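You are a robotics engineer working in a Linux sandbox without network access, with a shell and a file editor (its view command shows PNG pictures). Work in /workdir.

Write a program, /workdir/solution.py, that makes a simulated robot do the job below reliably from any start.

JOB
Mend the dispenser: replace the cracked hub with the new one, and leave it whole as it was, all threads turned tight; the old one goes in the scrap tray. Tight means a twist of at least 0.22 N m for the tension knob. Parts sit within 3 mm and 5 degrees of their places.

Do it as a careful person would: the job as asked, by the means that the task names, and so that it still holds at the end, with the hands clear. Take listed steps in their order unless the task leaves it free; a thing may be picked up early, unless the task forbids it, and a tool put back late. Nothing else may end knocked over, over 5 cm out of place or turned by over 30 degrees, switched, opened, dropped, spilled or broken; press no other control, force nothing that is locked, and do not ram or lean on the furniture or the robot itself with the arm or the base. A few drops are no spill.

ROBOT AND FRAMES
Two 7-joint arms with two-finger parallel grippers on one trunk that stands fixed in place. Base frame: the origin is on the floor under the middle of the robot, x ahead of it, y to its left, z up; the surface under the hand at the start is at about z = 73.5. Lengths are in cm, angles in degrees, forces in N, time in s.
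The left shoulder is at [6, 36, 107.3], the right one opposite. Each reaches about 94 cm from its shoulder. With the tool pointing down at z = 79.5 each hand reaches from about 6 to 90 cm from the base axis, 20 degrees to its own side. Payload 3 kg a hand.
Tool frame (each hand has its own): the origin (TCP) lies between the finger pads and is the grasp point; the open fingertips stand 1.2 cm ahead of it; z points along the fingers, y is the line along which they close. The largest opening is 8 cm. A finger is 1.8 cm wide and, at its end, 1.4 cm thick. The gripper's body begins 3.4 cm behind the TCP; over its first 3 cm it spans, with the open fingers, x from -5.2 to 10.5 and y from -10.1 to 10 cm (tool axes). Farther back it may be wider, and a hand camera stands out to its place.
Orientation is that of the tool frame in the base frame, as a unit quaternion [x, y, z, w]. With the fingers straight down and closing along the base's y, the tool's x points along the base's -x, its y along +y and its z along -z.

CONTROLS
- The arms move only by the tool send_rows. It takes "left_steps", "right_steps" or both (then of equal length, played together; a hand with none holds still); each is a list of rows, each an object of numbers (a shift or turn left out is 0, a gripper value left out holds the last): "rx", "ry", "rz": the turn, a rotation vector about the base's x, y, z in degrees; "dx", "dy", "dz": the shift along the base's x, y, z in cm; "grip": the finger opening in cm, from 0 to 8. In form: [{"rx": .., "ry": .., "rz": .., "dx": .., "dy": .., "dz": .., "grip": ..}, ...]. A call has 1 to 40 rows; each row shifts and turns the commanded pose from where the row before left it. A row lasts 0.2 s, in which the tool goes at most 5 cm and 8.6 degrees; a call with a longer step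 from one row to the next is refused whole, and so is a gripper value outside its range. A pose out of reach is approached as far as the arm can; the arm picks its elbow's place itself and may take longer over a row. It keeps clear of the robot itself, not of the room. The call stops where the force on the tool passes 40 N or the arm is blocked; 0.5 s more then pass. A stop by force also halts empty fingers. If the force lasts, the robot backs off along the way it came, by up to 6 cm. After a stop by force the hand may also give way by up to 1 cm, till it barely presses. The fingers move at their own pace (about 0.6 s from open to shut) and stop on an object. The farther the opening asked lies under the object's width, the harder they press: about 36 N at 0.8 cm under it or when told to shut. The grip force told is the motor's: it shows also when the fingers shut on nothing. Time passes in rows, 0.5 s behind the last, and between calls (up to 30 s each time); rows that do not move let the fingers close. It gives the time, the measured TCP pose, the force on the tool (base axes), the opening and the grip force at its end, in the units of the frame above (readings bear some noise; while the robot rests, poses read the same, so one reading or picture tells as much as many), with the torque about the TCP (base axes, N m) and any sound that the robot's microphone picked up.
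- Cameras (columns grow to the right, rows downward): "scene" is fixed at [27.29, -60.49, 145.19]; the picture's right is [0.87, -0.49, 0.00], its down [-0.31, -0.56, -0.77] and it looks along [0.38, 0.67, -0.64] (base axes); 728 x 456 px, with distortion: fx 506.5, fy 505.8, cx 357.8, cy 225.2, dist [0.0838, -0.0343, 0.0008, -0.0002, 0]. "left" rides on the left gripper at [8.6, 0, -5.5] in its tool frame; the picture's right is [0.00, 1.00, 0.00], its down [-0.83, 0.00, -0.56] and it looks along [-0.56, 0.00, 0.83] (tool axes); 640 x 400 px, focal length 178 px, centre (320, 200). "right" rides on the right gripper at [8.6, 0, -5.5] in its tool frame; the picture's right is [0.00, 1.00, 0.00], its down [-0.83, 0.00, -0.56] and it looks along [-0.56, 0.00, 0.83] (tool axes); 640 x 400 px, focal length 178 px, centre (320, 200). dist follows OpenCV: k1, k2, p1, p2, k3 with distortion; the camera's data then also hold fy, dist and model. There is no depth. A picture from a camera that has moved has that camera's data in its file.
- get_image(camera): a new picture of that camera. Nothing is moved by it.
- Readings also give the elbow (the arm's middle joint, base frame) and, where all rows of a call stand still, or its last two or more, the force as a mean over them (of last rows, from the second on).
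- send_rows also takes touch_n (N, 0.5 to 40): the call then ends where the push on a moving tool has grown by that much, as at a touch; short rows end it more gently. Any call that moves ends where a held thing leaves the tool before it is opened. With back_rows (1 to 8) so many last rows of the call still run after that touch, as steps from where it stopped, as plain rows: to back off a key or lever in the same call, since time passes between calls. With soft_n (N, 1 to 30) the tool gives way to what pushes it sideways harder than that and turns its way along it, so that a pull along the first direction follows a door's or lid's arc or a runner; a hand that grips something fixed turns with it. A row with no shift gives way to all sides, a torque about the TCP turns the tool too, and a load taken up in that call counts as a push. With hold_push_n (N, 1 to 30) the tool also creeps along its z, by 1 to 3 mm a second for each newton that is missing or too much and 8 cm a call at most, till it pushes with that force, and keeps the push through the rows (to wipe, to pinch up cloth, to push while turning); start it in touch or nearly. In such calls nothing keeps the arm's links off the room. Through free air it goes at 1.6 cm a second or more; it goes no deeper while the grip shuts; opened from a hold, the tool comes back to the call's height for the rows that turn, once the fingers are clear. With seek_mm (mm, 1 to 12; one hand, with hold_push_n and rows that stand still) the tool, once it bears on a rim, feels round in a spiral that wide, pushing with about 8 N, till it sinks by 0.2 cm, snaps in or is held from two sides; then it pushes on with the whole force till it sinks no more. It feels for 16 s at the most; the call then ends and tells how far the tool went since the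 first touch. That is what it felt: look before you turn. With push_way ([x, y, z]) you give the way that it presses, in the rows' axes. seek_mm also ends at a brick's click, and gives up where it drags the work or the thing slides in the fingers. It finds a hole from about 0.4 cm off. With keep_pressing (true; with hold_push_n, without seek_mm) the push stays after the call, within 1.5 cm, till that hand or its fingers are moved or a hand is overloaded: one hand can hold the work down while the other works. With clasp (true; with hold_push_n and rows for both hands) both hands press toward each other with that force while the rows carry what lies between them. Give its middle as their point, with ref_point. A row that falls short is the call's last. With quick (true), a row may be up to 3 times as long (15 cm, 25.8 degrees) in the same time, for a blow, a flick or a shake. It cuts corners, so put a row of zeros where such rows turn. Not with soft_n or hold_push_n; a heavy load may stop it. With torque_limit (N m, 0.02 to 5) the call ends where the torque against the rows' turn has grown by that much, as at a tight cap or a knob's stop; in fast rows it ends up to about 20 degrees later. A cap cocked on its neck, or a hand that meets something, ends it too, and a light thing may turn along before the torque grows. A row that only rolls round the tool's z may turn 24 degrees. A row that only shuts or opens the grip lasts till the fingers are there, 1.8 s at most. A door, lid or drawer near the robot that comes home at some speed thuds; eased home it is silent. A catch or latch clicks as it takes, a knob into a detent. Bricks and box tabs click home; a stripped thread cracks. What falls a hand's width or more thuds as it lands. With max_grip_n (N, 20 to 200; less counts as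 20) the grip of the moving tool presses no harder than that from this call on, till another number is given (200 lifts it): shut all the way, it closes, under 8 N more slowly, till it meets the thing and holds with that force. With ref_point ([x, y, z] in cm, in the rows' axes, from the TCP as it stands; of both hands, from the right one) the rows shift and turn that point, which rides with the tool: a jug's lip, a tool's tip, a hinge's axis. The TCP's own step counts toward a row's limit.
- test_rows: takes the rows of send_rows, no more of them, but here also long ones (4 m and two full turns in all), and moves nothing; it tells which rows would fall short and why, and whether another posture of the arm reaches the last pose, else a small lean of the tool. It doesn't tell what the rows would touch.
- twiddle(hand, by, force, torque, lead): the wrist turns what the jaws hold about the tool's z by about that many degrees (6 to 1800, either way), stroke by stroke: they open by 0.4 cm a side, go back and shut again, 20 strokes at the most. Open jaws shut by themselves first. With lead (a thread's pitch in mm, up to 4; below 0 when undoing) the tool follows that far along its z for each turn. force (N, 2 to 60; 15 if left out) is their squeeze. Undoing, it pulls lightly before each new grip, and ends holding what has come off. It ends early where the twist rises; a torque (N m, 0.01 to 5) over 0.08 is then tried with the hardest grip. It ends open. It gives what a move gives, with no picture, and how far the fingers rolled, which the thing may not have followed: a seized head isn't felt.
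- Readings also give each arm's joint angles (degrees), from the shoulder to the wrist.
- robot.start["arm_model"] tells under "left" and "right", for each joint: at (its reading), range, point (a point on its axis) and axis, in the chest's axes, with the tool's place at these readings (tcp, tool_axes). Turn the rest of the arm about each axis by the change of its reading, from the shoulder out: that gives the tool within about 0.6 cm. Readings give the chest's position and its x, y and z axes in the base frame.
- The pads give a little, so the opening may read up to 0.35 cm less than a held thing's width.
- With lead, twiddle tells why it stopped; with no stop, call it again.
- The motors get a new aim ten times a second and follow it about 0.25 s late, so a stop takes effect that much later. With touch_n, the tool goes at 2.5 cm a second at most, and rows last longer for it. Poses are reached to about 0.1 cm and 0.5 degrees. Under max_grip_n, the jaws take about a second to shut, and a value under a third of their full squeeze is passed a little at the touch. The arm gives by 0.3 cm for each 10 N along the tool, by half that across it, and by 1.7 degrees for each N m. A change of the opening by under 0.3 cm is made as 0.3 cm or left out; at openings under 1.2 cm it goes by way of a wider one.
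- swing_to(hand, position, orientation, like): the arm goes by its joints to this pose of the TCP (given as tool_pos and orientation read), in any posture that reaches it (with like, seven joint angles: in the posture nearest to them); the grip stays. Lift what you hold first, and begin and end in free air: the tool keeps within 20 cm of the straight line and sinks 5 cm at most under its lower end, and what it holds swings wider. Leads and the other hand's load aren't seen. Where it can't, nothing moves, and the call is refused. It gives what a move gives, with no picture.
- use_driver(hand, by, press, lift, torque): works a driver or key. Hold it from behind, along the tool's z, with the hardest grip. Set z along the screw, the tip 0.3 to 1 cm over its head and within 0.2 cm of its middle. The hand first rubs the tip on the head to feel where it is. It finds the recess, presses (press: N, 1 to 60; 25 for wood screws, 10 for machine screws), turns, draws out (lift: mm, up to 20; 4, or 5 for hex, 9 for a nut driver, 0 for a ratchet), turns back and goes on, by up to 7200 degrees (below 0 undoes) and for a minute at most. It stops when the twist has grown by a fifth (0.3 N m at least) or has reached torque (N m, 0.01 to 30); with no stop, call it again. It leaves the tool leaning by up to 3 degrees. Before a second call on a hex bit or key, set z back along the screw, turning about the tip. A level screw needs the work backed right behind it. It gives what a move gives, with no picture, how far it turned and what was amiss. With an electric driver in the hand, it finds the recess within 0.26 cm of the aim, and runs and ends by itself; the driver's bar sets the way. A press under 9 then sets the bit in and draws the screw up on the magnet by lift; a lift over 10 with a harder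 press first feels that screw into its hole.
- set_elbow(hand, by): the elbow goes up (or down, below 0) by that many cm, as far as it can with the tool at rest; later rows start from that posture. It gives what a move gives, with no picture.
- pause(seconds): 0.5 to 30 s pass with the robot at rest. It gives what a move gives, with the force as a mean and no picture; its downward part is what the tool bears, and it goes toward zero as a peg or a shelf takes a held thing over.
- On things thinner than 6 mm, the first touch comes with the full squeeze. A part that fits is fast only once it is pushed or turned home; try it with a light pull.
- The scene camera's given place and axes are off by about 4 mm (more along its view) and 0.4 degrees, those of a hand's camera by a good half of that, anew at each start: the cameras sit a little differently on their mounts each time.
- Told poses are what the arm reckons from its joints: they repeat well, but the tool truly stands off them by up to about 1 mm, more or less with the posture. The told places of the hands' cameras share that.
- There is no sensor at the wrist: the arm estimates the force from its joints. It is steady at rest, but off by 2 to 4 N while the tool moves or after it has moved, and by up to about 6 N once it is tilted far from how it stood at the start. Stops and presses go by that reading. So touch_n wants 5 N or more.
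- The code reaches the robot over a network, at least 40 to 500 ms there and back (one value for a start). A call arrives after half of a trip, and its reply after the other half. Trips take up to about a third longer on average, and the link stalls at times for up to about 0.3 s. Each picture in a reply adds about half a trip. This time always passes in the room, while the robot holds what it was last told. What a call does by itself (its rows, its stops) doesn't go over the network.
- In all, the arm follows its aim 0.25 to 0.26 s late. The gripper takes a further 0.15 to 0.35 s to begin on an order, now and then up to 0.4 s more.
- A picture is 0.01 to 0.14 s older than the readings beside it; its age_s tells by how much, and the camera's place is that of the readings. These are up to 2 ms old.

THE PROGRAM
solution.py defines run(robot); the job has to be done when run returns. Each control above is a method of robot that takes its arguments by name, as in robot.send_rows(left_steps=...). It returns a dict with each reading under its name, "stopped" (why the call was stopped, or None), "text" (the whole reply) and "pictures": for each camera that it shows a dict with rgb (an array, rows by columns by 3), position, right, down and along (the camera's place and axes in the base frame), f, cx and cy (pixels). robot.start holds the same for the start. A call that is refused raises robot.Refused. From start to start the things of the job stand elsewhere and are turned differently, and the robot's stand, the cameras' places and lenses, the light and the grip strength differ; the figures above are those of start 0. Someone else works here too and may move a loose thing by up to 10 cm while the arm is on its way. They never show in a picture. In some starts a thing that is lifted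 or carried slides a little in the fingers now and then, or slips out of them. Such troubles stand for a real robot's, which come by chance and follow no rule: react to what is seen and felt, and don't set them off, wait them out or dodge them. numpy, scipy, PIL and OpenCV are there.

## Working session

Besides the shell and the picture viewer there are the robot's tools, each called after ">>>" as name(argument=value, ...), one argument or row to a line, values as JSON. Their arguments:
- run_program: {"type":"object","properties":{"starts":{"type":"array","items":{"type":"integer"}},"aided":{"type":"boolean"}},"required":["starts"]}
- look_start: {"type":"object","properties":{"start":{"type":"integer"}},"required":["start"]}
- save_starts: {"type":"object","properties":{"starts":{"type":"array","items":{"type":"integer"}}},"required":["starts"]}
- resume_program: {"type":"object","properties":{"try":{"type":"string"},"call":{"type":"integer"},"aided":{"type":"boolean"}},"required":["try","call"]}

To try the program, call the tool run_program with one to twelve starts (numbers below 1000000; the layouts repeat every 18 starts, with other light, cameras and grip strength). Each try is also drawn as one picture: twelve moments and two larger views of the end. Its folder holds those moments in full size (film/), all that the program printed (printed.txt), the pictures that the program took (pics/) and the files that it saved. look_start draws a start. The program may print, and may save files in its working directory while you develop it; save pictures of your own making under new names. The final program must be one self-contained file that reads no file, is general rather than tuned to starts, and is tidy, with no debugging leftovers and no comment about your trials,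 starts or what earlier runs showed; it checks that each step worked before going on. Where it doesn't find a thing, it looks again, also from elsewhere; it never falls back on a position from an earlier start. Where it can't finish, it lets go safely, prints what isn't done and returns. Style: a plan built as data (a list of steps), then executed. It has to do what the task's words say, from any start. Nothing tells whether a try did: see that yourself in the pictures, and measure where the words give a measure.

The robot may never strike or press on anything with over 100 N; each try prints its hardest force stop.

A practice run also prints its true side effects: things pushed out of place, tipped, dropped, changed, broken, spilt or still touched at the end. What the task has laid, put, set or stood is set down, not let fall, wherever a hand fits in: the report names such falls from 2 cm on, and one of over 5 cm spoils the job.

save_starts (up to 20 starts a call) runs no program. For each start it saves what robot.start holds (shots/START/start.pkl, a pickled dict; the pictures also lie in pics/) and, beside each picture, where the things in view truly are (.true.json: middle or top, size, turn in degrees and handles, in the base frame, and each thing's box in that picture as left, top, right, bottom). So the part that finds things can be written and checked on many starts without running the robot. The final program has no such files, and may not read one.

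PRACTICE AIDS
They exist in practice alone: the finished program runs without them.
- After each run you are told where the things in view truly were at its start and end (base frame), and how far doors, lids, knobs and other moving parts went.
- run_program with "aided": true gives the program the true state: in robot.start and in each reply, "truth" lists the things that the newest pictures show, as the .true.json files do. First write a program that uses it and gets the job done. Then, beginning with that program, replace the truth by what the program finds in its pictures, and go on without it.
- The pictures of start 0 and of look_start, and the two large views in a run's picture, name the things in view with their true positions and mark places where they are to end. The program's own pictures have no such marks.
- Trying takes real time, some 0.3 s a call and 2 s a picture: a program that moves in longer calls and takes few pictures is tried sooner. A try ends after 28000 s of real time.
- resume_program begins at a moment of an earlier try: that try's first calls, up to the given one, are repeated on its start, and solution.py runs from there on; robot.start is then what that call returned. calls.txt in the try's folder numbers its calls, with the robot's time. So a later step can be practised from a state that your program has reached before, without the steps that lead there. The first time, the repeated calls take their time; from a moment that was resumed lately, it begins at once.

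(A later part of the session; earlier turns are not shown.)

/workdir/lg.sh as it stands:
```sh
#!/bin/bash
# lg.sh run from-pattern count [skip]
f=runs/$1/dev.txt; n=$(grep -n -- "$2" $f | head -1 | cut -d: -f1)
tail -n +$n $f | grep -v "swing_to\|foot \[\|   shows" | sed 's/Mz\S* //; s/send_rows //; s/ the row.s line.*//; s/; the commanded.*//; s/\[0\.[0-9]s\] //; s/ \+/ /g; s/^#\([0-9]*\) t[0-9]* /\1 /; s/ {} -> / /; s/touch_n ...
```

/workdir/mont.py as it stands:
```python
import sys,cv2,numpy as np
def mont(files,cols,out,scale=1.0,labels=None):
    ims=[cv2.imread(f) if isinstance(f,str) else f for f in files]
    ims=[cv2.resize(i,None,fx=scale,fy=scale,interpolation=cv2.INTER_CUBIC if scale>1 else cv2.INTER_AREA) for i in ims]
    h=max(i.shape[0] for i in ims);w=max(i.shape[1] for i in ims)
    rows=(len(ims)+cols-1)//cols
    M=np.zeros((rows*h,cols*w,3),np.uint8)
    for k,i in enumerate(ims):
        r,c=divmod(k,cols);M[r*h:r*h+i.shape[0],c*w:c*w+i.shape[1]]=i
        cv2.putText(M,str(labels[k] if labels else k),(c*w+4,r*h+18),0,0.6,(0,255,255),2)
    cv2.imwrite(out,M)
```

>>> run_program(
  starts=[41,42,43,44,45,46],
  aided=true,
)

```text
start 41: the program ran to its end; ended at 1086 s after 365 calls; force stops 0; side effects: none; picture: runs/022_start41/film.png
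truly, at the start (base frame, cm): dispenser foot middle [80.2, 32.2, 83.3], turned -134.0 degrees; hub middle [79.5, 13.2, 75.0], turned 175.0 degrees; green film roll middle [80.2, 32.2, 80.0], turned -134.0 degrees; black roll plug middle [80.2, 32.2, 83.3], turned -134.0 degrees; dispenser grip middle [80.2, 32.2, 88.5], turned -134.0 degrees; tension knob middle [80.2, 32.2, 93.6], turned -134.0 degrees; cracked hub middle [80.2, 32.2, 76.7], turned -134.0 degrees; scrap top [85.7, -7.2, 73.9], turned 62.0 degrees; scrap tray middle [85.7, -7.2, 75.2], turned 62.0 degrees
truly, at the end (base frame, cm): dispenser foot middle [80.2, 32.1, 83.3], turned -135.0 degrees; hub middle [80.2, 32.1, 76.7], turned -170.0 degrees; green film roll middle [80.2, 32.1, 80.0], turned -54.0 degrees; black roll plug middle [80.2, 32.0, 83.3], turned 4.0 degrees; dispenser grip middle [80.1, 32.1, 88.5], turned -41.0 degrees; tension knob middle [80.2, 32.1, 93.6], turned -79.0 degrees; cracked hub middle [85.2, -7.6, 75.4], turned 164.0 degrees; scrap top [85.7, -7.2, 73.9], turned 62.0 degrees
While trying to put the cracked hub in the scrap tray: the cracked hub did not stay where it was put.
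(practice drop of the roll, turned 58)
While trying to fit the roll: dropped.
(practice drop of the grip, turned 33)
While trying to fit the grip: dropped.

start 42: the program ran to its end; ended at 1008 s after 333 calls; force stops 0; side effects: none; picture: runs/022_start42/film.png
truly, at the start (base frame, cm): dispenser foot middle [72.2, 19.6, 83.3], turned -145.0 degrees; hub middle [75.6, -0.5, 75.0], turned -158.0 degrees; green film roll middle [72.2, 19.6, 80.0], turned -145.0 degrees; black roll plug middle [72.2, 19.6, 83.3], turned -145.0 degrees; dispenser grip middle [72.2, 19.6, 88.5], turned -145.0 degrees; tension knob middle [72.2, 19.6, 93.6], turned -145.0 degrees; cracked hub middle [72.2, 19.6, 76.7], turned -145.0 degrees; scrap top [66.0, -16.0, 73.9], turned -90.0 degrees; scrap tray middle [66.0, -16.0, 75.2], turned -90.0 degrees
truly, at the end (base frame, cm): dispenser foot middle [72.2, 19.6, 83.3], turned -144.0 degrees; hub middle [53.1, -19.6, 75.0], turned 94.0 degrees; green film roll middle [56.0, 46.8, 77.3], turned -137.0 degrees; black roll plug middle [56.0, 46.8, 80.6], turned -96.0 degrees; dispenser grip middle [53.0, 11.0, 77.2], turned -37.0 degrees; tension knob middle [53.0, 29.0, 74.8], turned -141.0 degrees; cracked hub middle [65.5, -16.6, 75.4], turned -143.0 degrees; scrap top [65.9, -16.2, 73.9], turned -91.0 degrees
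(practice drop of the new hub, turned 72)
While trying to fit the new hub: dropped.
While trying to fit the new hub: the new hub has slipped out of the jaws.
While trying to fit the new hub: the jaws shut to 5.7 cm instead of 3.5 cm on the new hub.
While trying to fit the new hub: the jaws shut to 5.7 cm instead of 3.5 cm on the new hub.
While trying to fit the new hub: the jaws shut to 5.7 cm instead of 3.5 cm on the new hub.
While trying to fit the new hub: the jaws shut to 5.7 cm instead of 3.5 cm on the new hub.
While trying to fit the new hub: the jaws shut to 5.7 cm instead of 3.5 cm on the new hub.
While trying to fit the new hub: the jaws shut to 5.7 cm instead of 3.5 cm on the new hub.
While trying to fit the new hub: the jaws shut to 5.7 cm instead of 3.5 cm on the new hub.
Not done: fit the new hub; fit the roll; fit the plug; fit the grip; screw the knob on tight.

start 43: the program ran to its end; ended at 931 s after 307 calls; force stops 0; side effects: none; picture: runs/022_start43/film.png
truly, at the start (base frame, cm): dispenser foot middle [64.2, 13.0, 83.3], turned -104.0 degrees; hub middle [79.3, 23.0, 75.0], turned 151.0 degrees; green film roll middle [64.2, 13.0, 80.0], turned -104.0 degrees; black roll plug middle [64.2, 13.0, 83.3], turned -104.0 degrees; dispenser grip middle [64.2, 13.0, 88.5], turned -104.0 degrees; tension knob middle [64.2, 13.0, 93.6], turned -104.0 degrees; cracked hub middle [64.2, 13.0, 76.7], turned -104.0 degrees; scrap top [66.0, -11.0, 73.9], turned -90.0 degrees; scrap tray middle [66.0, -11.0, 75.2], turned -90.0 degrees
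truly, at the end (base frame, cm): dispenser foot middle [64.2, 13.0, 83.3], turned -108.0 degrees; hub middle [64.3, 13.0, 76.7], turned 116.0 degrees; green film roll middle [64.3, 12.9, 80.0], turned -162.0 degrees; black roll plug middle [64.2, 13.0, 83.3], turned -115.0 degrees; dispenser grip middle [64.2, 13.0, 88.5], turned -94.0 degrees; tension knob middle [64.2, 13.0, 93.6], turned 78.0 degrees; cracked hub middle [66.3, -10.9, 75.4], turned -104.0 degrees; scrap top [66.0, -11.0, 73.9], turned -90.0 degrees
(practice drop of the grip, turned 40)
While trying to fit the grip: dropped.
(practice drop of the knob, turned 76)
While trying to screw the knob on tight: dropped.

start 44: the program ran to its end; ended at 1154 s after 359 calls; force stops 0; side effects: none; picture: runs/022_start44/film.png
truly, at the start (base frame, cm): dispenser foot middle [68.7, 19.6, 83.3], turned -71.0 degrees; hub middle [79.2, -0.1, 75.0], turned 38.0 degrees; green film roll middle [68.7, 19.6, 80.0], turned -71.0 degrees; black roll plug middle [68.7, 19.6, 83.3], turned -71.0 degrees; dispenser grip middle [68.7, 19.6, 88.5], turned -71.0 degrees; tension knob middle [68.7, 19.6, 93.6], turned -71.0 degrees; cracked hub middle [68.7, 19.6, 76.7], turned -71.0 degrees; scrap top [71.0, -16.0, 73.9], turned -90.0 degrees; scrap tray middle [71.0, -16.0, 75.2], turned -90.0 degrees
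truly, at the end (base frame, cm): dispenser foot middle [68.6, 19.6, 83.3], turned -67.0 degrees; hub middle [68.6, 19.6, 76.7], turned 13.0 degrees; green film roll middle [68.6, 19.6, 80.0], turned -90.0 degrees; black roll plug middle [68.7, 19.6, 83.3], turned -49.0 degrees; dispenser grip middle [68.6, 19.6, 88.5], turned 46.0 degrees; tension knob middle [68.6, 19.6, 93.6], turned 15.0 degrees; cracked hub middle [71.0, -16.9, 75.4], turned -68.0 degrees; scrap top [71.0, -16.0, 73.9], turned -90.0 degrees
(practice drop of the new hub, turned 3)
While trying to fit the new hub: dropped.
While trying to fit the grip: the grip has slipped out of the jaws.
(practice drop of the knob, turned 52)
While trying to screw the knob on tight: dropped.

start 45: the program ran to its end; ended at 1081 s after 363 calls; force stops 0; side effects: none; picture: runs/022_start45/film.png
truly, at the start (base frame, cm): dispenser foot middle [69.6, 21.2, 83.3], turned -121.0 degrees; hub middle [78.0, 6.6, 75.0], turned -13.0 degrees; green film roll middle [69.6, 21.2, 80.0], turned -121.0 degrees; black roll plug middle [69.6, 21.2, 83.3], turned -121.0 degrees; dispenser grip middle [69.6, 21.2, 88.5], turned -121.0 degrees; tension knob middle [69.6, 21.2, 93.6], turned -121.0 degrees; cracked hub middle [69.6, 21.2, 76.7], turned -121.0 degrees; scrap top [66.0, -11.0, 73.9], turned -90.0 degrees; scrap tray middle [66.0, -11.0, 75.2], turned -90.0 degrees
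truly, at the end (base frame, cm): dispenser foot middle [69.6, 21.3, 83.3], turned -125.0 degrees; hub middle [69.5, 21.3, 76.7], turned -10.0 degrees; green film roll middle [69.5, 21.4, 80.0], turned -118.0 degrees; black roll plug middle [69.6, 21.3, 83.3], turned -76.0 degrees; dispenser grip middle [69.5, 21.3, 88.5], turned -19.0 degrees; tension knob middle [69.6, 21.3, 93.6], turned 80.0 degrees; cracked hub middle [66.0, -11.0, 75.4], turned -124.0 degrees; scrap top [66.0, -11.0, 73.9], turned -90.0 degrees
While trying to undo the knob and put it aside: the knob has slipped out of the jaws.
While trying to fit the new hub: the new hub has slipped out of the jaws.
(practice drop of the new hub, turned 3)
While trying to fit the new hub: dropped.
While trying to fit the new hub: the new hub is not where it was.
(practice drop of the knob, turned 44)
While trying to screw the knob on tight: dropped.
While trying to screw the knob on tight: the knob has slid in the jaws.

start 46: the program ran to its end; ended at 1419 s after 571 calls; force stops 0; side effects: none; picture: runs/022_start46/film.png
truly, at the start (base frame, cm): dispenser foot middle [60.4, 8.1, 83.3], turned -114.0 degrees; hub middle [68.7, -7.6, 75.0], turned 84.0 degrees; green film roll middle [60.4, 8.1, 80.0], turned -114.0 degrees; black roll plug middle [60.4, 8.1, 83.3], turned -114.0 degrees; dispenser grip middle [60.4, 8.1, 88.5], turned -114.0 degrees; tension knob middle [60.3, 8.1, 93.6], turned -114.0 degrees; cracked hub middle [60.4, 8.1, 76.7], turned -114.0 degrees; scrap top [56.0, -26.0, 73.9], turned -90.0 degrees; scrap tray middle [56.0, -26.0, 75.2], turned -90.0 degrees
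truly, at the end (base frame, cm): dispenser foot middle [60.4, 8.1, 83.3], turned -114.0 degrees; hub middle [60.4, 8.1, 76.7], turned 70.0 degrees; green film roll middle [60.4, 8.1, 80.0], turned -21.0 degrees; black roll plug middle [65.4, 30.2, 75.0], turned 117.0 degrees; dispenser grip middle [44.0, -4.0, 77.2], turned -30.0 degrees; tension knob middle [50.1, 26.0, 74.8], turned -118.0 degrees; cracked hub middle [56.1, -25.7, 75.4], turned -108.0 degrees; scrap top [56.0, -26.0, 73.9], turned -90.0 degrees
(practice drop of the roll, turned 52)
While trying to fit the roll: dropped.
While trying to fit the roll: the roll has slid in the jaws.
While trying to fit the roll: the roll stops 2.0 cm above its seat.
While trying to fit the roll: the roll stops 2.0 cm above its seat.
While trying to fit the roll: the roll stops 2.0 cm above its seat.
While trying to fit the roll: the roll stops 2.1 cm above its seat.
While trying to fit the roll: the roll stops 2.0 cm above its seat.
While trying to fit the roll: the roll stops 2.0 cm above its seat.
While trying to fit the roll: the roll stops 1.4 cm above its seat.
While trying to fit the roll: the roll has slid in the jaws.
While trying to fit the plug: the jaws shut to 5.4 cm instead of 3.5 cm on the plug.
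While trying to fit the plug: the jaws shut to 5.2 cm instead of 3.5 cm on the plug.
While trying to fit the plug: the jaws shut to 5.2 cm instead of 3.5 cm on the plug.
While trying to fit the plug: the jaws shut to 5.2 cm instead of 3.5 cm on the plug.
While trying to fit the plug: the jaws shut to 5.2 cm instead of 3.5 cm on the plug.
While trying to fit the plug: the jaws shut to 5.2 cm instead of 3.5 cm on the plug.
While trying to fit the plug: the jaws shut to 5.2 cm instead of 3.5 cm on the plug.
While trying to fit the plug: the jaws shut to 5.2 cm instead of 3.5 cm on the plug.
While trying to fit the plug: the jaws shut to 5.2 cm instead of 3.5 cm on the plug.
While trying to fit the plug: the jaws shut to 5.2 cm instead of 3.5 cm on the plug.
Not done: fit the plug; fit the grip; screw the knob on tight.
```

```bash
cd /workdir; ./lg.sh 022_start42 "practice drop" 75
```

```text
>>> (practice drop of the new hub, turned 72)
115 l 1 [75.46, -0.52, 83.68] F[1.6, -3.3, -0.2] w7.98 
116 pause l 0 {'seconds': 1.5} -> [75.45, -0.52, 83.68] F[1.6, -3.4, -0.2] w7.98 
>>> While trying to fit the new hub: dropped.
117 l 1 [75.45, -0.52, 83.68] F[1.9, -3.1, -0.4] w7.98 
118 l 15 [70.26, -3.48, 106.47] F[1.3, -2.3, -0.7] w7.98 
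 search [5.0s] #121 True table plug:roll new hub [75.95 -5.04 75. ] tilt 180.0 err [ 0.05 -0.14 -0. ] ttilt 180
123 l 8 [70.77, -8.05, 87.49] F[0.7, -1.3, 0.1] w7.98 
125 l 11 [70.68, -7.98, 106.45] F[0.9, -0.1, -0.6] w7.98 
127 l 8 [76.07, 0.99, 87.63] F[-1.0, -1.6, -0.2] w7.98 
 search [1.6s] #128 True table plug:roll new hub [75.89 -4.88 75. ] tilt 180.0 err [-0.01 0.02 -0. ] ttilt 180
 inspect [1.9s] done
 choose [16.3s] new hub->table left cost 0.37 az 90 angle 146
129 l 11 [76.04, 1.01, 106.36] F[-0.6, 0.2, -1.4] w7.98 
 confirm #132 True m[1. 1.14] new hub [75.89 -4.82 75. ] tilt 180.0 err [-0.01 0.08 -0. ] ttilt 180
133 l 11 [75.89, -1.43, 81.15] F[-1.1, -1.7, -0.3] w7.98 
 confirm #134 True m[1. 2.] new hub [75.86 -4.84 75. ] tilt 180.0 err [-0.04 0.06 0. ] ttilt 180
135 l 9 {'t': 9} -> [75.93, -3.92, 77.43] F[-1.4, -1.5, -0.3] w7.98 
136 l 7 {'t': 7} -> [75.88, -4.78, 76.1] F[-0.3, -0.7, 0.7] w7.98 
137 l 1 [75.89, -4.78, 76.12] F[-0.1, -1.0, 0.5] w5.94 
138 l 5 [75.87, -4.75, 81.12] F[0.1, -0.9, -1.8] w5.94 
 measure_load #139 False in hand [-0.3 -0.02 -0.4 ] axis [146.1 0. ] new hub [75.85 -4.75 80.11] tilt 179.7 err [-0.05 0.15 0.11] ttilt 180
 plan_put [1.4s] new hub->table cost 4.61 az 120 spot [47. -4. 75.7] tilt 125
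140 l 21 [47.39, -4.71, 81.27] F[2.3, -0.7, -0.9] w5.94 
 measure_load #142 False in hand [-0.29 -0. -0.42] axis [1.461e+02 1.000e-01] new hub [47. -3.97 80.65] tilt 125.2 err [-0. 0.03 0.15] ttilt 125
143 l 9 {'t': 7} -> [47.43, -4.77, 77.01] F[1.7, -0.5, -0.3] w5.94 
144 l 22 {'t': 6} -> [47.47, -4.83, 76.3] F[1.6, -0.4, 0.3] w5.94 stopped in row 8 (left hand): TOUCH
 lower 0.06
145 l 1 [47.42, -4.74, 76.28] F[1.9, -0.9, -0.7] w7.94 
146 l 6 [48.46, -6.68, 81.86] F[1.0, 0.2, -0.2] w7.94 
 confirm #147 True m[1. 2.] new hub [47.01 -3.98 75.67] tilt 125.0 err [0.01 0.02 0.17] ttilt 125
148 l 13 [48.44, -6.64, 106.59] F[2.2, 0.2, -1.1] w7.94 
150 l 8 [49.88, -3.17, 87.54] F[1.2, 0.0, 0.3] w7.94 
152 l 11 [49.89, -3.13, 106.5] F[0.9, -0.2, -1.7] w7.94 
154 l 8 [47.06, -4.01, 87.47] F[0.5, -0.9, -0.4] w7.94 
 search [1.9s] #155 True table plug:roll new hub [47.02 -3.99 75.67] tilt 125.0 err [0.02 0.01 0.17] ttilt 125
 inspect [2.1s] done
 choose [22.6s] new hub->table left cost 0.11 az 120 angle 107
156 l 11 [46.98, -3.96, 106.49] F[0.5, -1.2, -0.6] w7.94 
 confirm #159 True m[1. 1.42] new hub [46.96 -3.91 75.67] tilt 125.0 err [-0.04 0.09 0.17] ttilt 125
160 l 11 [45.81, -2.03, 81.36] F[0.1, -0.6, -1.7] w7.02 
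 confirm #161 True m[1. 2.] new hub [46.93 -3.86 75.67] tilt 125.0 err [-0.07 0.14 0.17] ttilt 125
162 l 9 {'t': 9} -> [46.48, -3.1, 77.11] F[-0.2, -0.2, -0.1] w7.02 
163 l 7 {'t': 7} -> [46.72, -3.5, 75.64] F[-0.3, -1.4, -0.5] w7.02 
164 l 1 [46.73, -3.5, 75.65] F[-0.4, -1.4, -0.5] w3.58 
165 l 5 [46.67, -3.51, 80.61] F[0.1, -0.2, -0.9] w3.58 
 measure_load #166 True in hand [-2.5 -0. -0.09] axis [1.078e+02 1.000e-01] new hub [47.23 -4.44 80.59] tilt 125.9 err [ 0.03 -0.04 0.09] ttilt 125
 plan_put [1.0s] new hub->table cost 1.59 az -119 spot [ 44. -22. 76.6] tilt 42
167 l 30 [43.96, -22.17, 82.79] F[-0.2, -0.9, -3.1] w3.58 
 measure_load #169 False in hand [-2.51 -0. -0.11] axis [108.3 0.2] new hub [ 44.02 -22.02 81.65] tilt 42.7 err [ 0.02 0.18 -0.05] ttilt 42
170 l 9 {'t': 7} -> [43.95, -22.17, 80.03] F[-0.2, -0.9, -1.5] w0.1 stopped in row 6 (left hand): the held thing left the tool
171 pause l 0 {'seconds': 1} -> [43.95, -22.17, 80.03] F[0.0, -0.9, -1.4] w0.0 
>>> While trying to fit the new hub: the new hub has slipped out of the jaws.
172 l 1 [43.95, -22.17, 80.02] F[-0.2, -0.8, -1.6] w8.0 
173 l 15 [46.61, -17.36, 106.5] F[-0.5, -1.3, -1.5] w8.0 
 search [3.1s] #176 True table plug:roll new hub [ 53.18 -19.78 75. ] tilt 180.0
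178 l 8 [53.17, -19.78, 87.54] F[2.0, -0.9, 0.4] w8.0 
180 l 11 [53.2, -19.75, 106.5] F[0.7, 0.0, -0.3] w8.0 
182 l 8 [53.2, -19.79, 87.56] F[0.6, 0.2, 1.1] w8.0 
 search [1.3s] #183 True table plug:roll new hub [ 53.03 -19.78 75. ] tilt 180.0
 inspect [1.4s] done
 choose [19.7s] new hub->table left cost 0.23 az 165 angle 146
184 l 11 [53.13, -19.74, 106.47] F[1.1, 0.8, -1.2] w8.0 
 confirm #187 True m[1. 1.07] new hub [ 52.96 -19.77 75. ] tilt 180.0
188 l 11 [49.63, -18.88, 80.23] F[-0.4, -0.6, 1.0] w7.01 
 confirm #189 True m[1. 2.] new hub [ 53.17 -19.8 75. ] tilt 180.0
190 l 10 {'t': 9} -> [52.13, -19.55, 76.45] F[0.2, -0.3, 0.7] w7.01 
191 l 7 {'t': 7} -> [53.01, -19.77, 75.24] F[0.1, -0.8, 0.3] w7.01 
192 l 1 [53.0, -19.79, 75.24] F[0.1, -0.9, 0.1] w5.74 
>>> While trying to fit the new hub: the jaws shut to 5.7 cm instead of 3.5 cm on the new hub.
193 l 1 [53.0, -19.79, 75.24] F[0.1, -1.1, 0.1] w7.95 
194 l 16 [49.75, -18.95, 106.52] F[0.5, -1.1, -1.1] w7.95 
 search [3.2s] #197 True table plug:roll new hub [ 53.06 -19.76 75. ] tilt 180.0 err [0.06 0.04 0. ] ttilt 180
199 l 8 [53.07, -19.77, 87.53] F[0.2, 0.1, 0.1] w7.95 
201 l 11 [53.07, -19.69, 106.5] F[1.8, -0.6, -0.2] w7.95 
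```

```bash
cd /workdir; ./lg.sh 022_start46 "practice drop" 110 | grep -v "^[0-9]* l [0-9]* \[" 
```

```text
>>> (practice drop of the roll, turned 52)
161 pause l 0 {'seconds': 1.5} -> [58.85, 44.2, 86.32] F[-0.3, -1.2, 0.6] w7.99 
>>> While trying to fit the roll: dropped.
 search [5.1s] #166 True table plug:lost roll [47.73 31.77 76.2 ] tilt 90.0 err [ 0.63 -0.83 -0. ] ttilt 90
 search [4.6s] #169 True table plug:table plug [65.77 30.82 75. ] tilt 180.0 err [ 0.17 0.02 -0. ] ttilt 180
 search [1.0s] #176 True table plug:table roll [47.06 32.61 76.2 ] tilt 90.0 err [-0.04 0.01 0. ] ttilt 90
 inspect [1.2s] done
 choose [12.8s] roll->table left cost 0.12 az 128 angle -90
 confirm #180 True m[0.98 1.12] roll [47.19 32.45 76.2 ] tilt 90.0 err [ 0.09 -0.15 0. ] ttilt 90
 confirm #182 True m[0.92 2. ] roll [47.07 32.53 76.2 ] tilt 90.0 err [-0.03 -0.07 0. ] ttilt 90
183 l 10 {'t': 9} -> [47.64, 31.78, 77.91] F[-1.8, 0.4, 1.6] w7.99 
184 l 7 {'t': 7} -> [47.66, 31.81, 76.38] F[-0.2, 0.3, 1.5] w7.99 
 measure_load #187 False in hand [ 4.79 -0.01 0.14] axis [-90.3 0.1] roll [47. 32.6 81.24] tilt 90.3 err [-0. 0. 0.04] ttilt 90
 plan_put roll->table cost 3.65 az 8 spot [53. 44. 76.2] tilt 90
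 measure_load #190 False in hand [ 4.79 -0.02 0.17] axis [-89.9 0.1] roll [53.05 43.94 81.18] tilt 89.4 err [-0.05 -0.06 0.08] ttilt 89
191 l 9 {'t': 7} -> [52.12, 43.84, 77.08] F[-0.1, 0.6, -0.7] w5.22 
192 l 22 {'t': 6} -> [52.12, 43.82, 76.38] F[-0.3, 1.0, 0.0] w5.18 stopped in row 8 (left hand): TOUCH
 lower 0.01
 confirm #195 True m[0.86 2. ] roll [52.87 44.33 76.2 ] tilt 90.0 err [-0.13 -0.07 -0. ] ttilt 90
 search [1.0s] #203 True table plug:table roll [53.01 44.4 76.2 ] tilt 90.0 err [ 0.01 0. -0. ] ttilt 90
 inspect [1.2s] done
 choose [5.3s] roll->table left cost 0.15 az -172 angle -44
 confirm #207 True m[0.98 0.94] roll [52.98 44.42 76.2 ] tilt 90.0 err [-0.02 0.02 -0. ] ttilt 90
 confirm #209 True m[0.96 2. ] roll [53.01 44.35 76.2 ] tilt 90.0 err [ 0.01 -0.05 -0. ] ttilt 90
210 l 9 {'t': 9} -> [56.74, 44.84, 77.41] F[-1.2, 0.0, 0.7] w7.99 
211 l 7 {'t': 7} -> [55.65, 44.72, 76.34] F[-0.7, -0.8, 0.8] w7.99 
 measure_load #214 False in hand [ 4.38 -0.01 4.63] axis [-43.6 -0.2] roll [53.02 44.34 81.33] tilt 89.8 err [ 0.02 -0.06 0.13] ttilt 90
 plan_put roll->table cost 0.43 az 158 spot [74. 47. 77.3] tilt 0
 measure_load #217 False in hand [4.38 0.01 4.63] axis [-43.7 -0.2] roll [74.02 47.1 82.29] tilt 0.3 err [-0.18 -0. 0.09] ttilt 180
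218 l 9 {'t': 7} -> [74.0, 47.03, 80.57] F[0.7, -0.5, 0.6] w5.33 
219 l 22 {'t': 6} -> [74.07, 47.03, 79.96] F[1.0, -1.3, 1.4] w5.33 stopped in row 7 (left hand): TOUCH
 lower 0.09
 confirm #222 True m[1. 2.] roll [74.06 46.98 77.3 ] tilt 0.0
 choose roll->rod left cost 0.14 az -45 angle 78
 confirm #226 True m[0.63 1.1 ] roll [74.23 47.07 77.3 ] tilt 0.0
 confirm #228 True m[0.8 2. ] roll [74.17 47.03 77.3 ] tilt 0.0
229 l 9 {'t': 9} -> [72.9, 48.27, 80.33] F[-0.8, -3.5, 1.5] w7.99 
230 l 7 {'t': 7} -> [73.96, 47.26, 79.9] F[0.0, -3.1, 1.2] w7.99 
 measure_load #233 False in hand [-6.21 -0.04 1.66] axis [77.3 0.2] roll [74.13 47.12 82.31] tilt 0.5 err [-0.07 0.02 0.01] ttilt 180
 plan_put roll->rod cost 0.13 az -105 spot [60.3 8.1 80. ] tilt 0
 measure_load #236 False in hand [-6.21 -0.04 1.72] axis [76.8 0.2] roll [64.26 22.64 86.02] tilt 28.6 err [-0.04 -0.06 0.02] ttilt 150
 measure_load #239 True in hand [-6.2 -0.07 2.34] axis [72.2 0.4] roll [60.31 7.67 98.71] tilt 4.7 err [-0.09 -0.33 -0.19] ttilt 179
>>> While trying to fit the roll: the roll has slid in the jaws.
 measure_load #240 False in hand [-6.21 -0.07 2.33] axis [72.3 0.5] roll [60.3 7.68 98.72] tilt 4.6 err [-0.1 -0.32 -0.18] ttilt 179
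 plan_put roll->rod cost 0.01 az -105 spot [60.3 8.1 80. ] tilt 0
 measure_load #243 False in hand [-6.19 -0.08 2.57] axis [70.6 0.5] roll [64.18 22.37 85.66] tilt 22.7 err [-0.02 -0.33 -0.34] ttilt 150
 measure_load #246 False in hand [-6.19 -0.06 2.68] axis [69.9 0.4] roll [60.32 8.11 98.88] tilt 0.6 err [-0.08 -0.39 -0.32] ttilt 173
247 l 3 {'t': 7} -> [60.52, 8.51, 100.65] F[-1.6, -2.9, 0.0] w5.33 
 measure_load #248 False in hand [-6.21 -0.06 2.55] axis [70.8 0.4] roll [60.42 8.22 97.74] tilt 0.9 err [-0.08 -0.38 -0.26] ttilt 172
250 l 12 {'t': 6} -> [60.44, 8.55, 98.64] F[-2.0, -2.2, 0.6] w5.33 
251 l 31 {'t': 13} -> [60.46, 8.45, 84.93] F[-0.8, -2.5, 1.1] w5.33 stopped in row 31 (left hand): TOUCH
252 l 3 {'t': 16} -> [60.46, 8.48, 84.9] F[-1.5, -2.8, 2.2] w5.33 stopped in row 3 (left hand): TOUCH
 lower 1.99
>>> While trying to fit the roll: the roll stops 2.0 cm above its seat.
253 l 34 {'t': 14} -> [60.39, 8.59, 101.88] F[-1.2, -2.0, -0.3] w5.33 
 measure_load #254 False in hand [-6.17 -0.06 2.59] axis [70.3 0.4] roll [60.3 8.22 98.98] tilt 0.1 err [-0.1 -0.38 -0.22] ttilt 173
 plan_put roll->rod cost 0.01 az -105 spot [60.3 8.1 80. ] tilt 0
 measure_load #257 False in hand [-6.17 -0.07 2.65] axis [69.8 0.4] roll [64.17 22.35 85.62] tilt 22.0 err [-0.03 -0.35 -0.38] ttilt 151
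 measure_load #260 False in hand [-6.19 -0.06 2.53] axis [70.8 0.4] roll [60.35 8.23 98.96] tilt 1.1 err [-0.05 -0.37 -0.24] ttilt 172
261 l 4 {'t': 7} -> [60.47, 8.6, 100.56] F[-1.5, -2.0, 0.9] w5.33 
 measure_load #262 False in hand [-6.17 -0.06 2.58] axis [70.4 0.4] roll [60.3 8.23 97.69] tilt 0.4 err [-0.1 -0.37 -0.21] ttilt 173
264 l 12 {'t': 6} -> [60.55, 8.55, 98.62] F[-2.2, -1.9, 0.0] w5.33 
265 l 31 {'t': 13} -> [60.56, 8.45, 84.91] F[-1.2, -0.7, 1.1] w5.33 stopped in row 31 (left hand): TOUCH
266 l 3 {'t': 16} -> [60.54, 8.42, 84.89] F[-1.6, -1.7, 0.9] w5.33 stopped in row 3 (left hand): TOUCH
 lower 2.01
>>> While trying to fit the roll: the roll stops 2.0 cm above its seat.
267 l 34 {'t': 14} -> [60.53, 8.49, 101.86] F[-2.1, -2.5, 0.4] w5.33 
 measure_load #268 False in hand [-6.15 -0.06 2.6 ] axis [70.1 0.4] roll [60.39 8.15 98.97] tilt 0.2 err [-0.11 -0.35 -0.23] ttilt 173
 plan_put roll->rod cost 0.01 az -105 spot [60.3 8.1 80. ] tilt 0
 measure_load #271 False in hand [-6.18 -0.07 2.49] axis [71. 0.4] roll [64.2 22.38 85.74] tilt 23.2 err [-0. -0.22 -0.26] ttilt 151
 measure_load #274 False in hand [-6.15 -0.06 2.6 ] axis [70.1 0.4] roll [60.23 8.16 98.9 ] tilt 1.1 err [-0.07 -0.34 -0.2 ] ttilt 174
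275 l 4 {'t': 7} -> [60.43, 8.57, 100.59] F[-1.5, -2.7, -1.0] w5.33 
```

```bash
cd /workdir; cat mm.py | head -30; python3 mm.py "[('022_start46',233),('022_start46',236),('022_start46',239),('022_start46',248)]" 2 1.0
```

```text
# montage over several runs: mm.py "[(run,n),...]" cols scale
from rl import *
from mont import mont
items=eval(sys.argv[1]); cache={}
ims=[]
for r,n in items:
    if r not in cache: cache[r]=load_log(r)[1]
    im=np.ascontiguousarray(cache[r](n).rgb[...,::-1].astype(np.uint8)); ims.append(cv2.resize(im,(640,345)) if im.shape[1]!=640 else im)
mont(ims,int(sys.argv[2]),'v/z.png',float(sys.argv[3]),[f'{r[-2:]}#{n}' for r,n in items])
```

View /workdir/v/z.png

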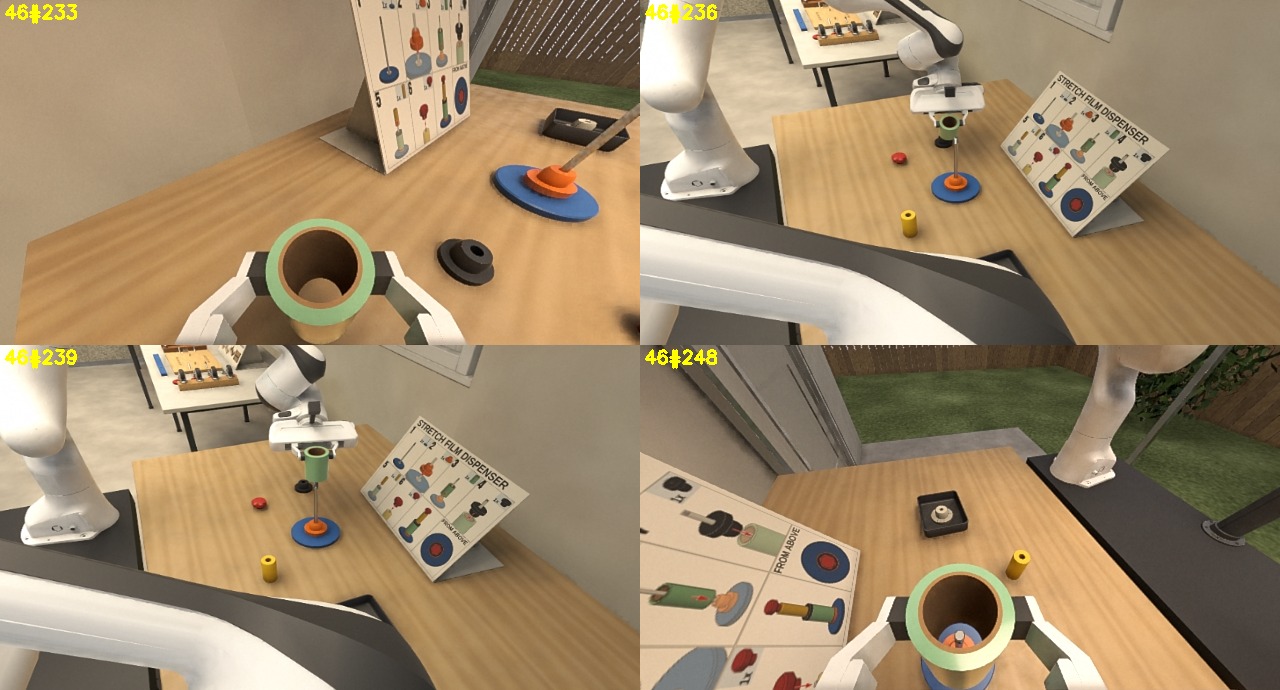

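```bash
cd /workdir; n=$(grep -n "did not stay" runs/022_start41/dev.txt | head -1 | cut -d: -f1); sed -n "$((n-8)),$((n+6))p" runs/022_start41/dev.txt | cut -c1-170; echo; n=$(grep -n "not where it was" runs/022_start45/dev.txt | head -1 | cut -d: -f1); sed -n "$((n-12)),$((n+4))p" runs/022_start45/dev.txt | grep -v swing | cut -c1-170
```

```text
#116 t443 send_rows r 32 {} -> [85.73, -7.47, 81.58] F[0.4, 0.7, -0.2] Mz-0.11 w3.44 
   measure_load [0.0s] #118 False in hand [0.77 0.   2.62] axis [-18.2  -0.1] cracked hub [85.82 -7.47 80.39] tilt 0.3 err [ 0.62  0.23 -0.01] ttilt 0
#119 t446 send_rows r 9 {'touch_n': 7} -> [85.64, -7.45, 77.32] F[-0.7, -1.4, 0.6] Mz0.12 w3.44 
#120 t449 send_rows r 22 {'touch_n': 6} -> [85.68, -7.43, 76.63] F[0.7, -1.8, 0.9] Mz0.07 w3.44 stopped in row 9 (right hand): TOUCH the row's line, as far along as the t
   lower [0.0s] -0.00
#121 t450 send_rows r 1 {} -> [85.67, -7.43, 76.63] F[0.3, -1.8, 0.4] Mz0.07 w5.44 
#122 t452 send_rows r 6 {} -> [83.83, -7.9, 82.32] F[0.9, -1.8, -0.8] Mz0.1 w5.44 
   confirm [0.0s] #123 False m[0.35 2.  ] cracked hub [85.76 -7.41 75.4 ] tilt 0.0 err [0.56 0.19 0.  ] ttilt 0
>>> While trying to put the cracked hub in the scrap tray: the cracked hub did not stay where it was put.
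#124 t454 send_rows r 1 {} -> [83.83, -7.88, 82.3] F[0.8, -1.8, -0.8] Mz0.09 w7.96 
#125 t458 send_rows r 13 {} -> [83.84, -7.91, 106.49] F[1.1, -0.9, -0.6] Mz0.11 w7.96 
   shows [0.0s] #128 cracked hub False m[0.07 2.81]
   search [6.3s] #128 True tray plug:roll cracked hub [85.28 -7.77 75.4 ] tilt 0.0 err [ 0.08 -0.17  0.  ] ttilt 0
>>> Done: put the cracked hub in the scrap tray.
   choose [0.5s] new hub->rod left cost 0.18 az 15 angle 67

#145 t479 send_rows l 11 {} -> [75.13, 6.06, 106.52] F[1.6, -0.6, 0.6] Mz0.17 w8.01 
#147 t488 send_rows l 8 {} -> [77.58, 9.41, 87.51] F[0.7, 0.4, 0.0] Mz0.01 w8.01 
   shows [0.0s] #148 new hub False m[0.   3.07]
   search [2.1s] #148 True table plug:roll new hub [78.04  6.48 75.  ] tilt 0.0 err [-0.06  0.08  0.  ] ttilt 0
   inspect [2.5s] done
   choose [6.4s] new hub->table left cost 0.14 az -165 angle -18
#149 t500 send_rows l 11 {} -> [77.66, 9.45, 106.56] F[0.6, -0.6, -0.3] Mz0.11 w8.01 
   confirm [0.0s] #152 True m[1.   1.41] new hub [78.06  6.46 75.  ] tilt 0.0 err [-0.04  0.06  0.  ] ttilt 0
#153 t506 send_rows l 10 {} -> [76.18, 5.95, 82.06] F[-0.5, -1.5, 0.8] Mz0.21 w6.99 
   confirm [0.1s] #154 True m[1. 2.] new hub [79.15 13.2  75.  ] tilt 0.0 err [-0.05 -0.5   0.  ] ttilt 0
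>>> While trying to fit the new hub: the new hub is not where it was.
#155 t507 send_rows l 1 {} -> [76.16, 5.97, 82.01] F[0.0, -1.1, 0.3] Mz0.2 w8.01 
#156 t510 send_rows l 13 {} -> [76.15, 5.98, 106.45] F[0.4, -1.0, -0.8] Mz0.1 w8.01 
   choose [1.4s] new hub->rod left cost 1.23 az 45 angle 67
```

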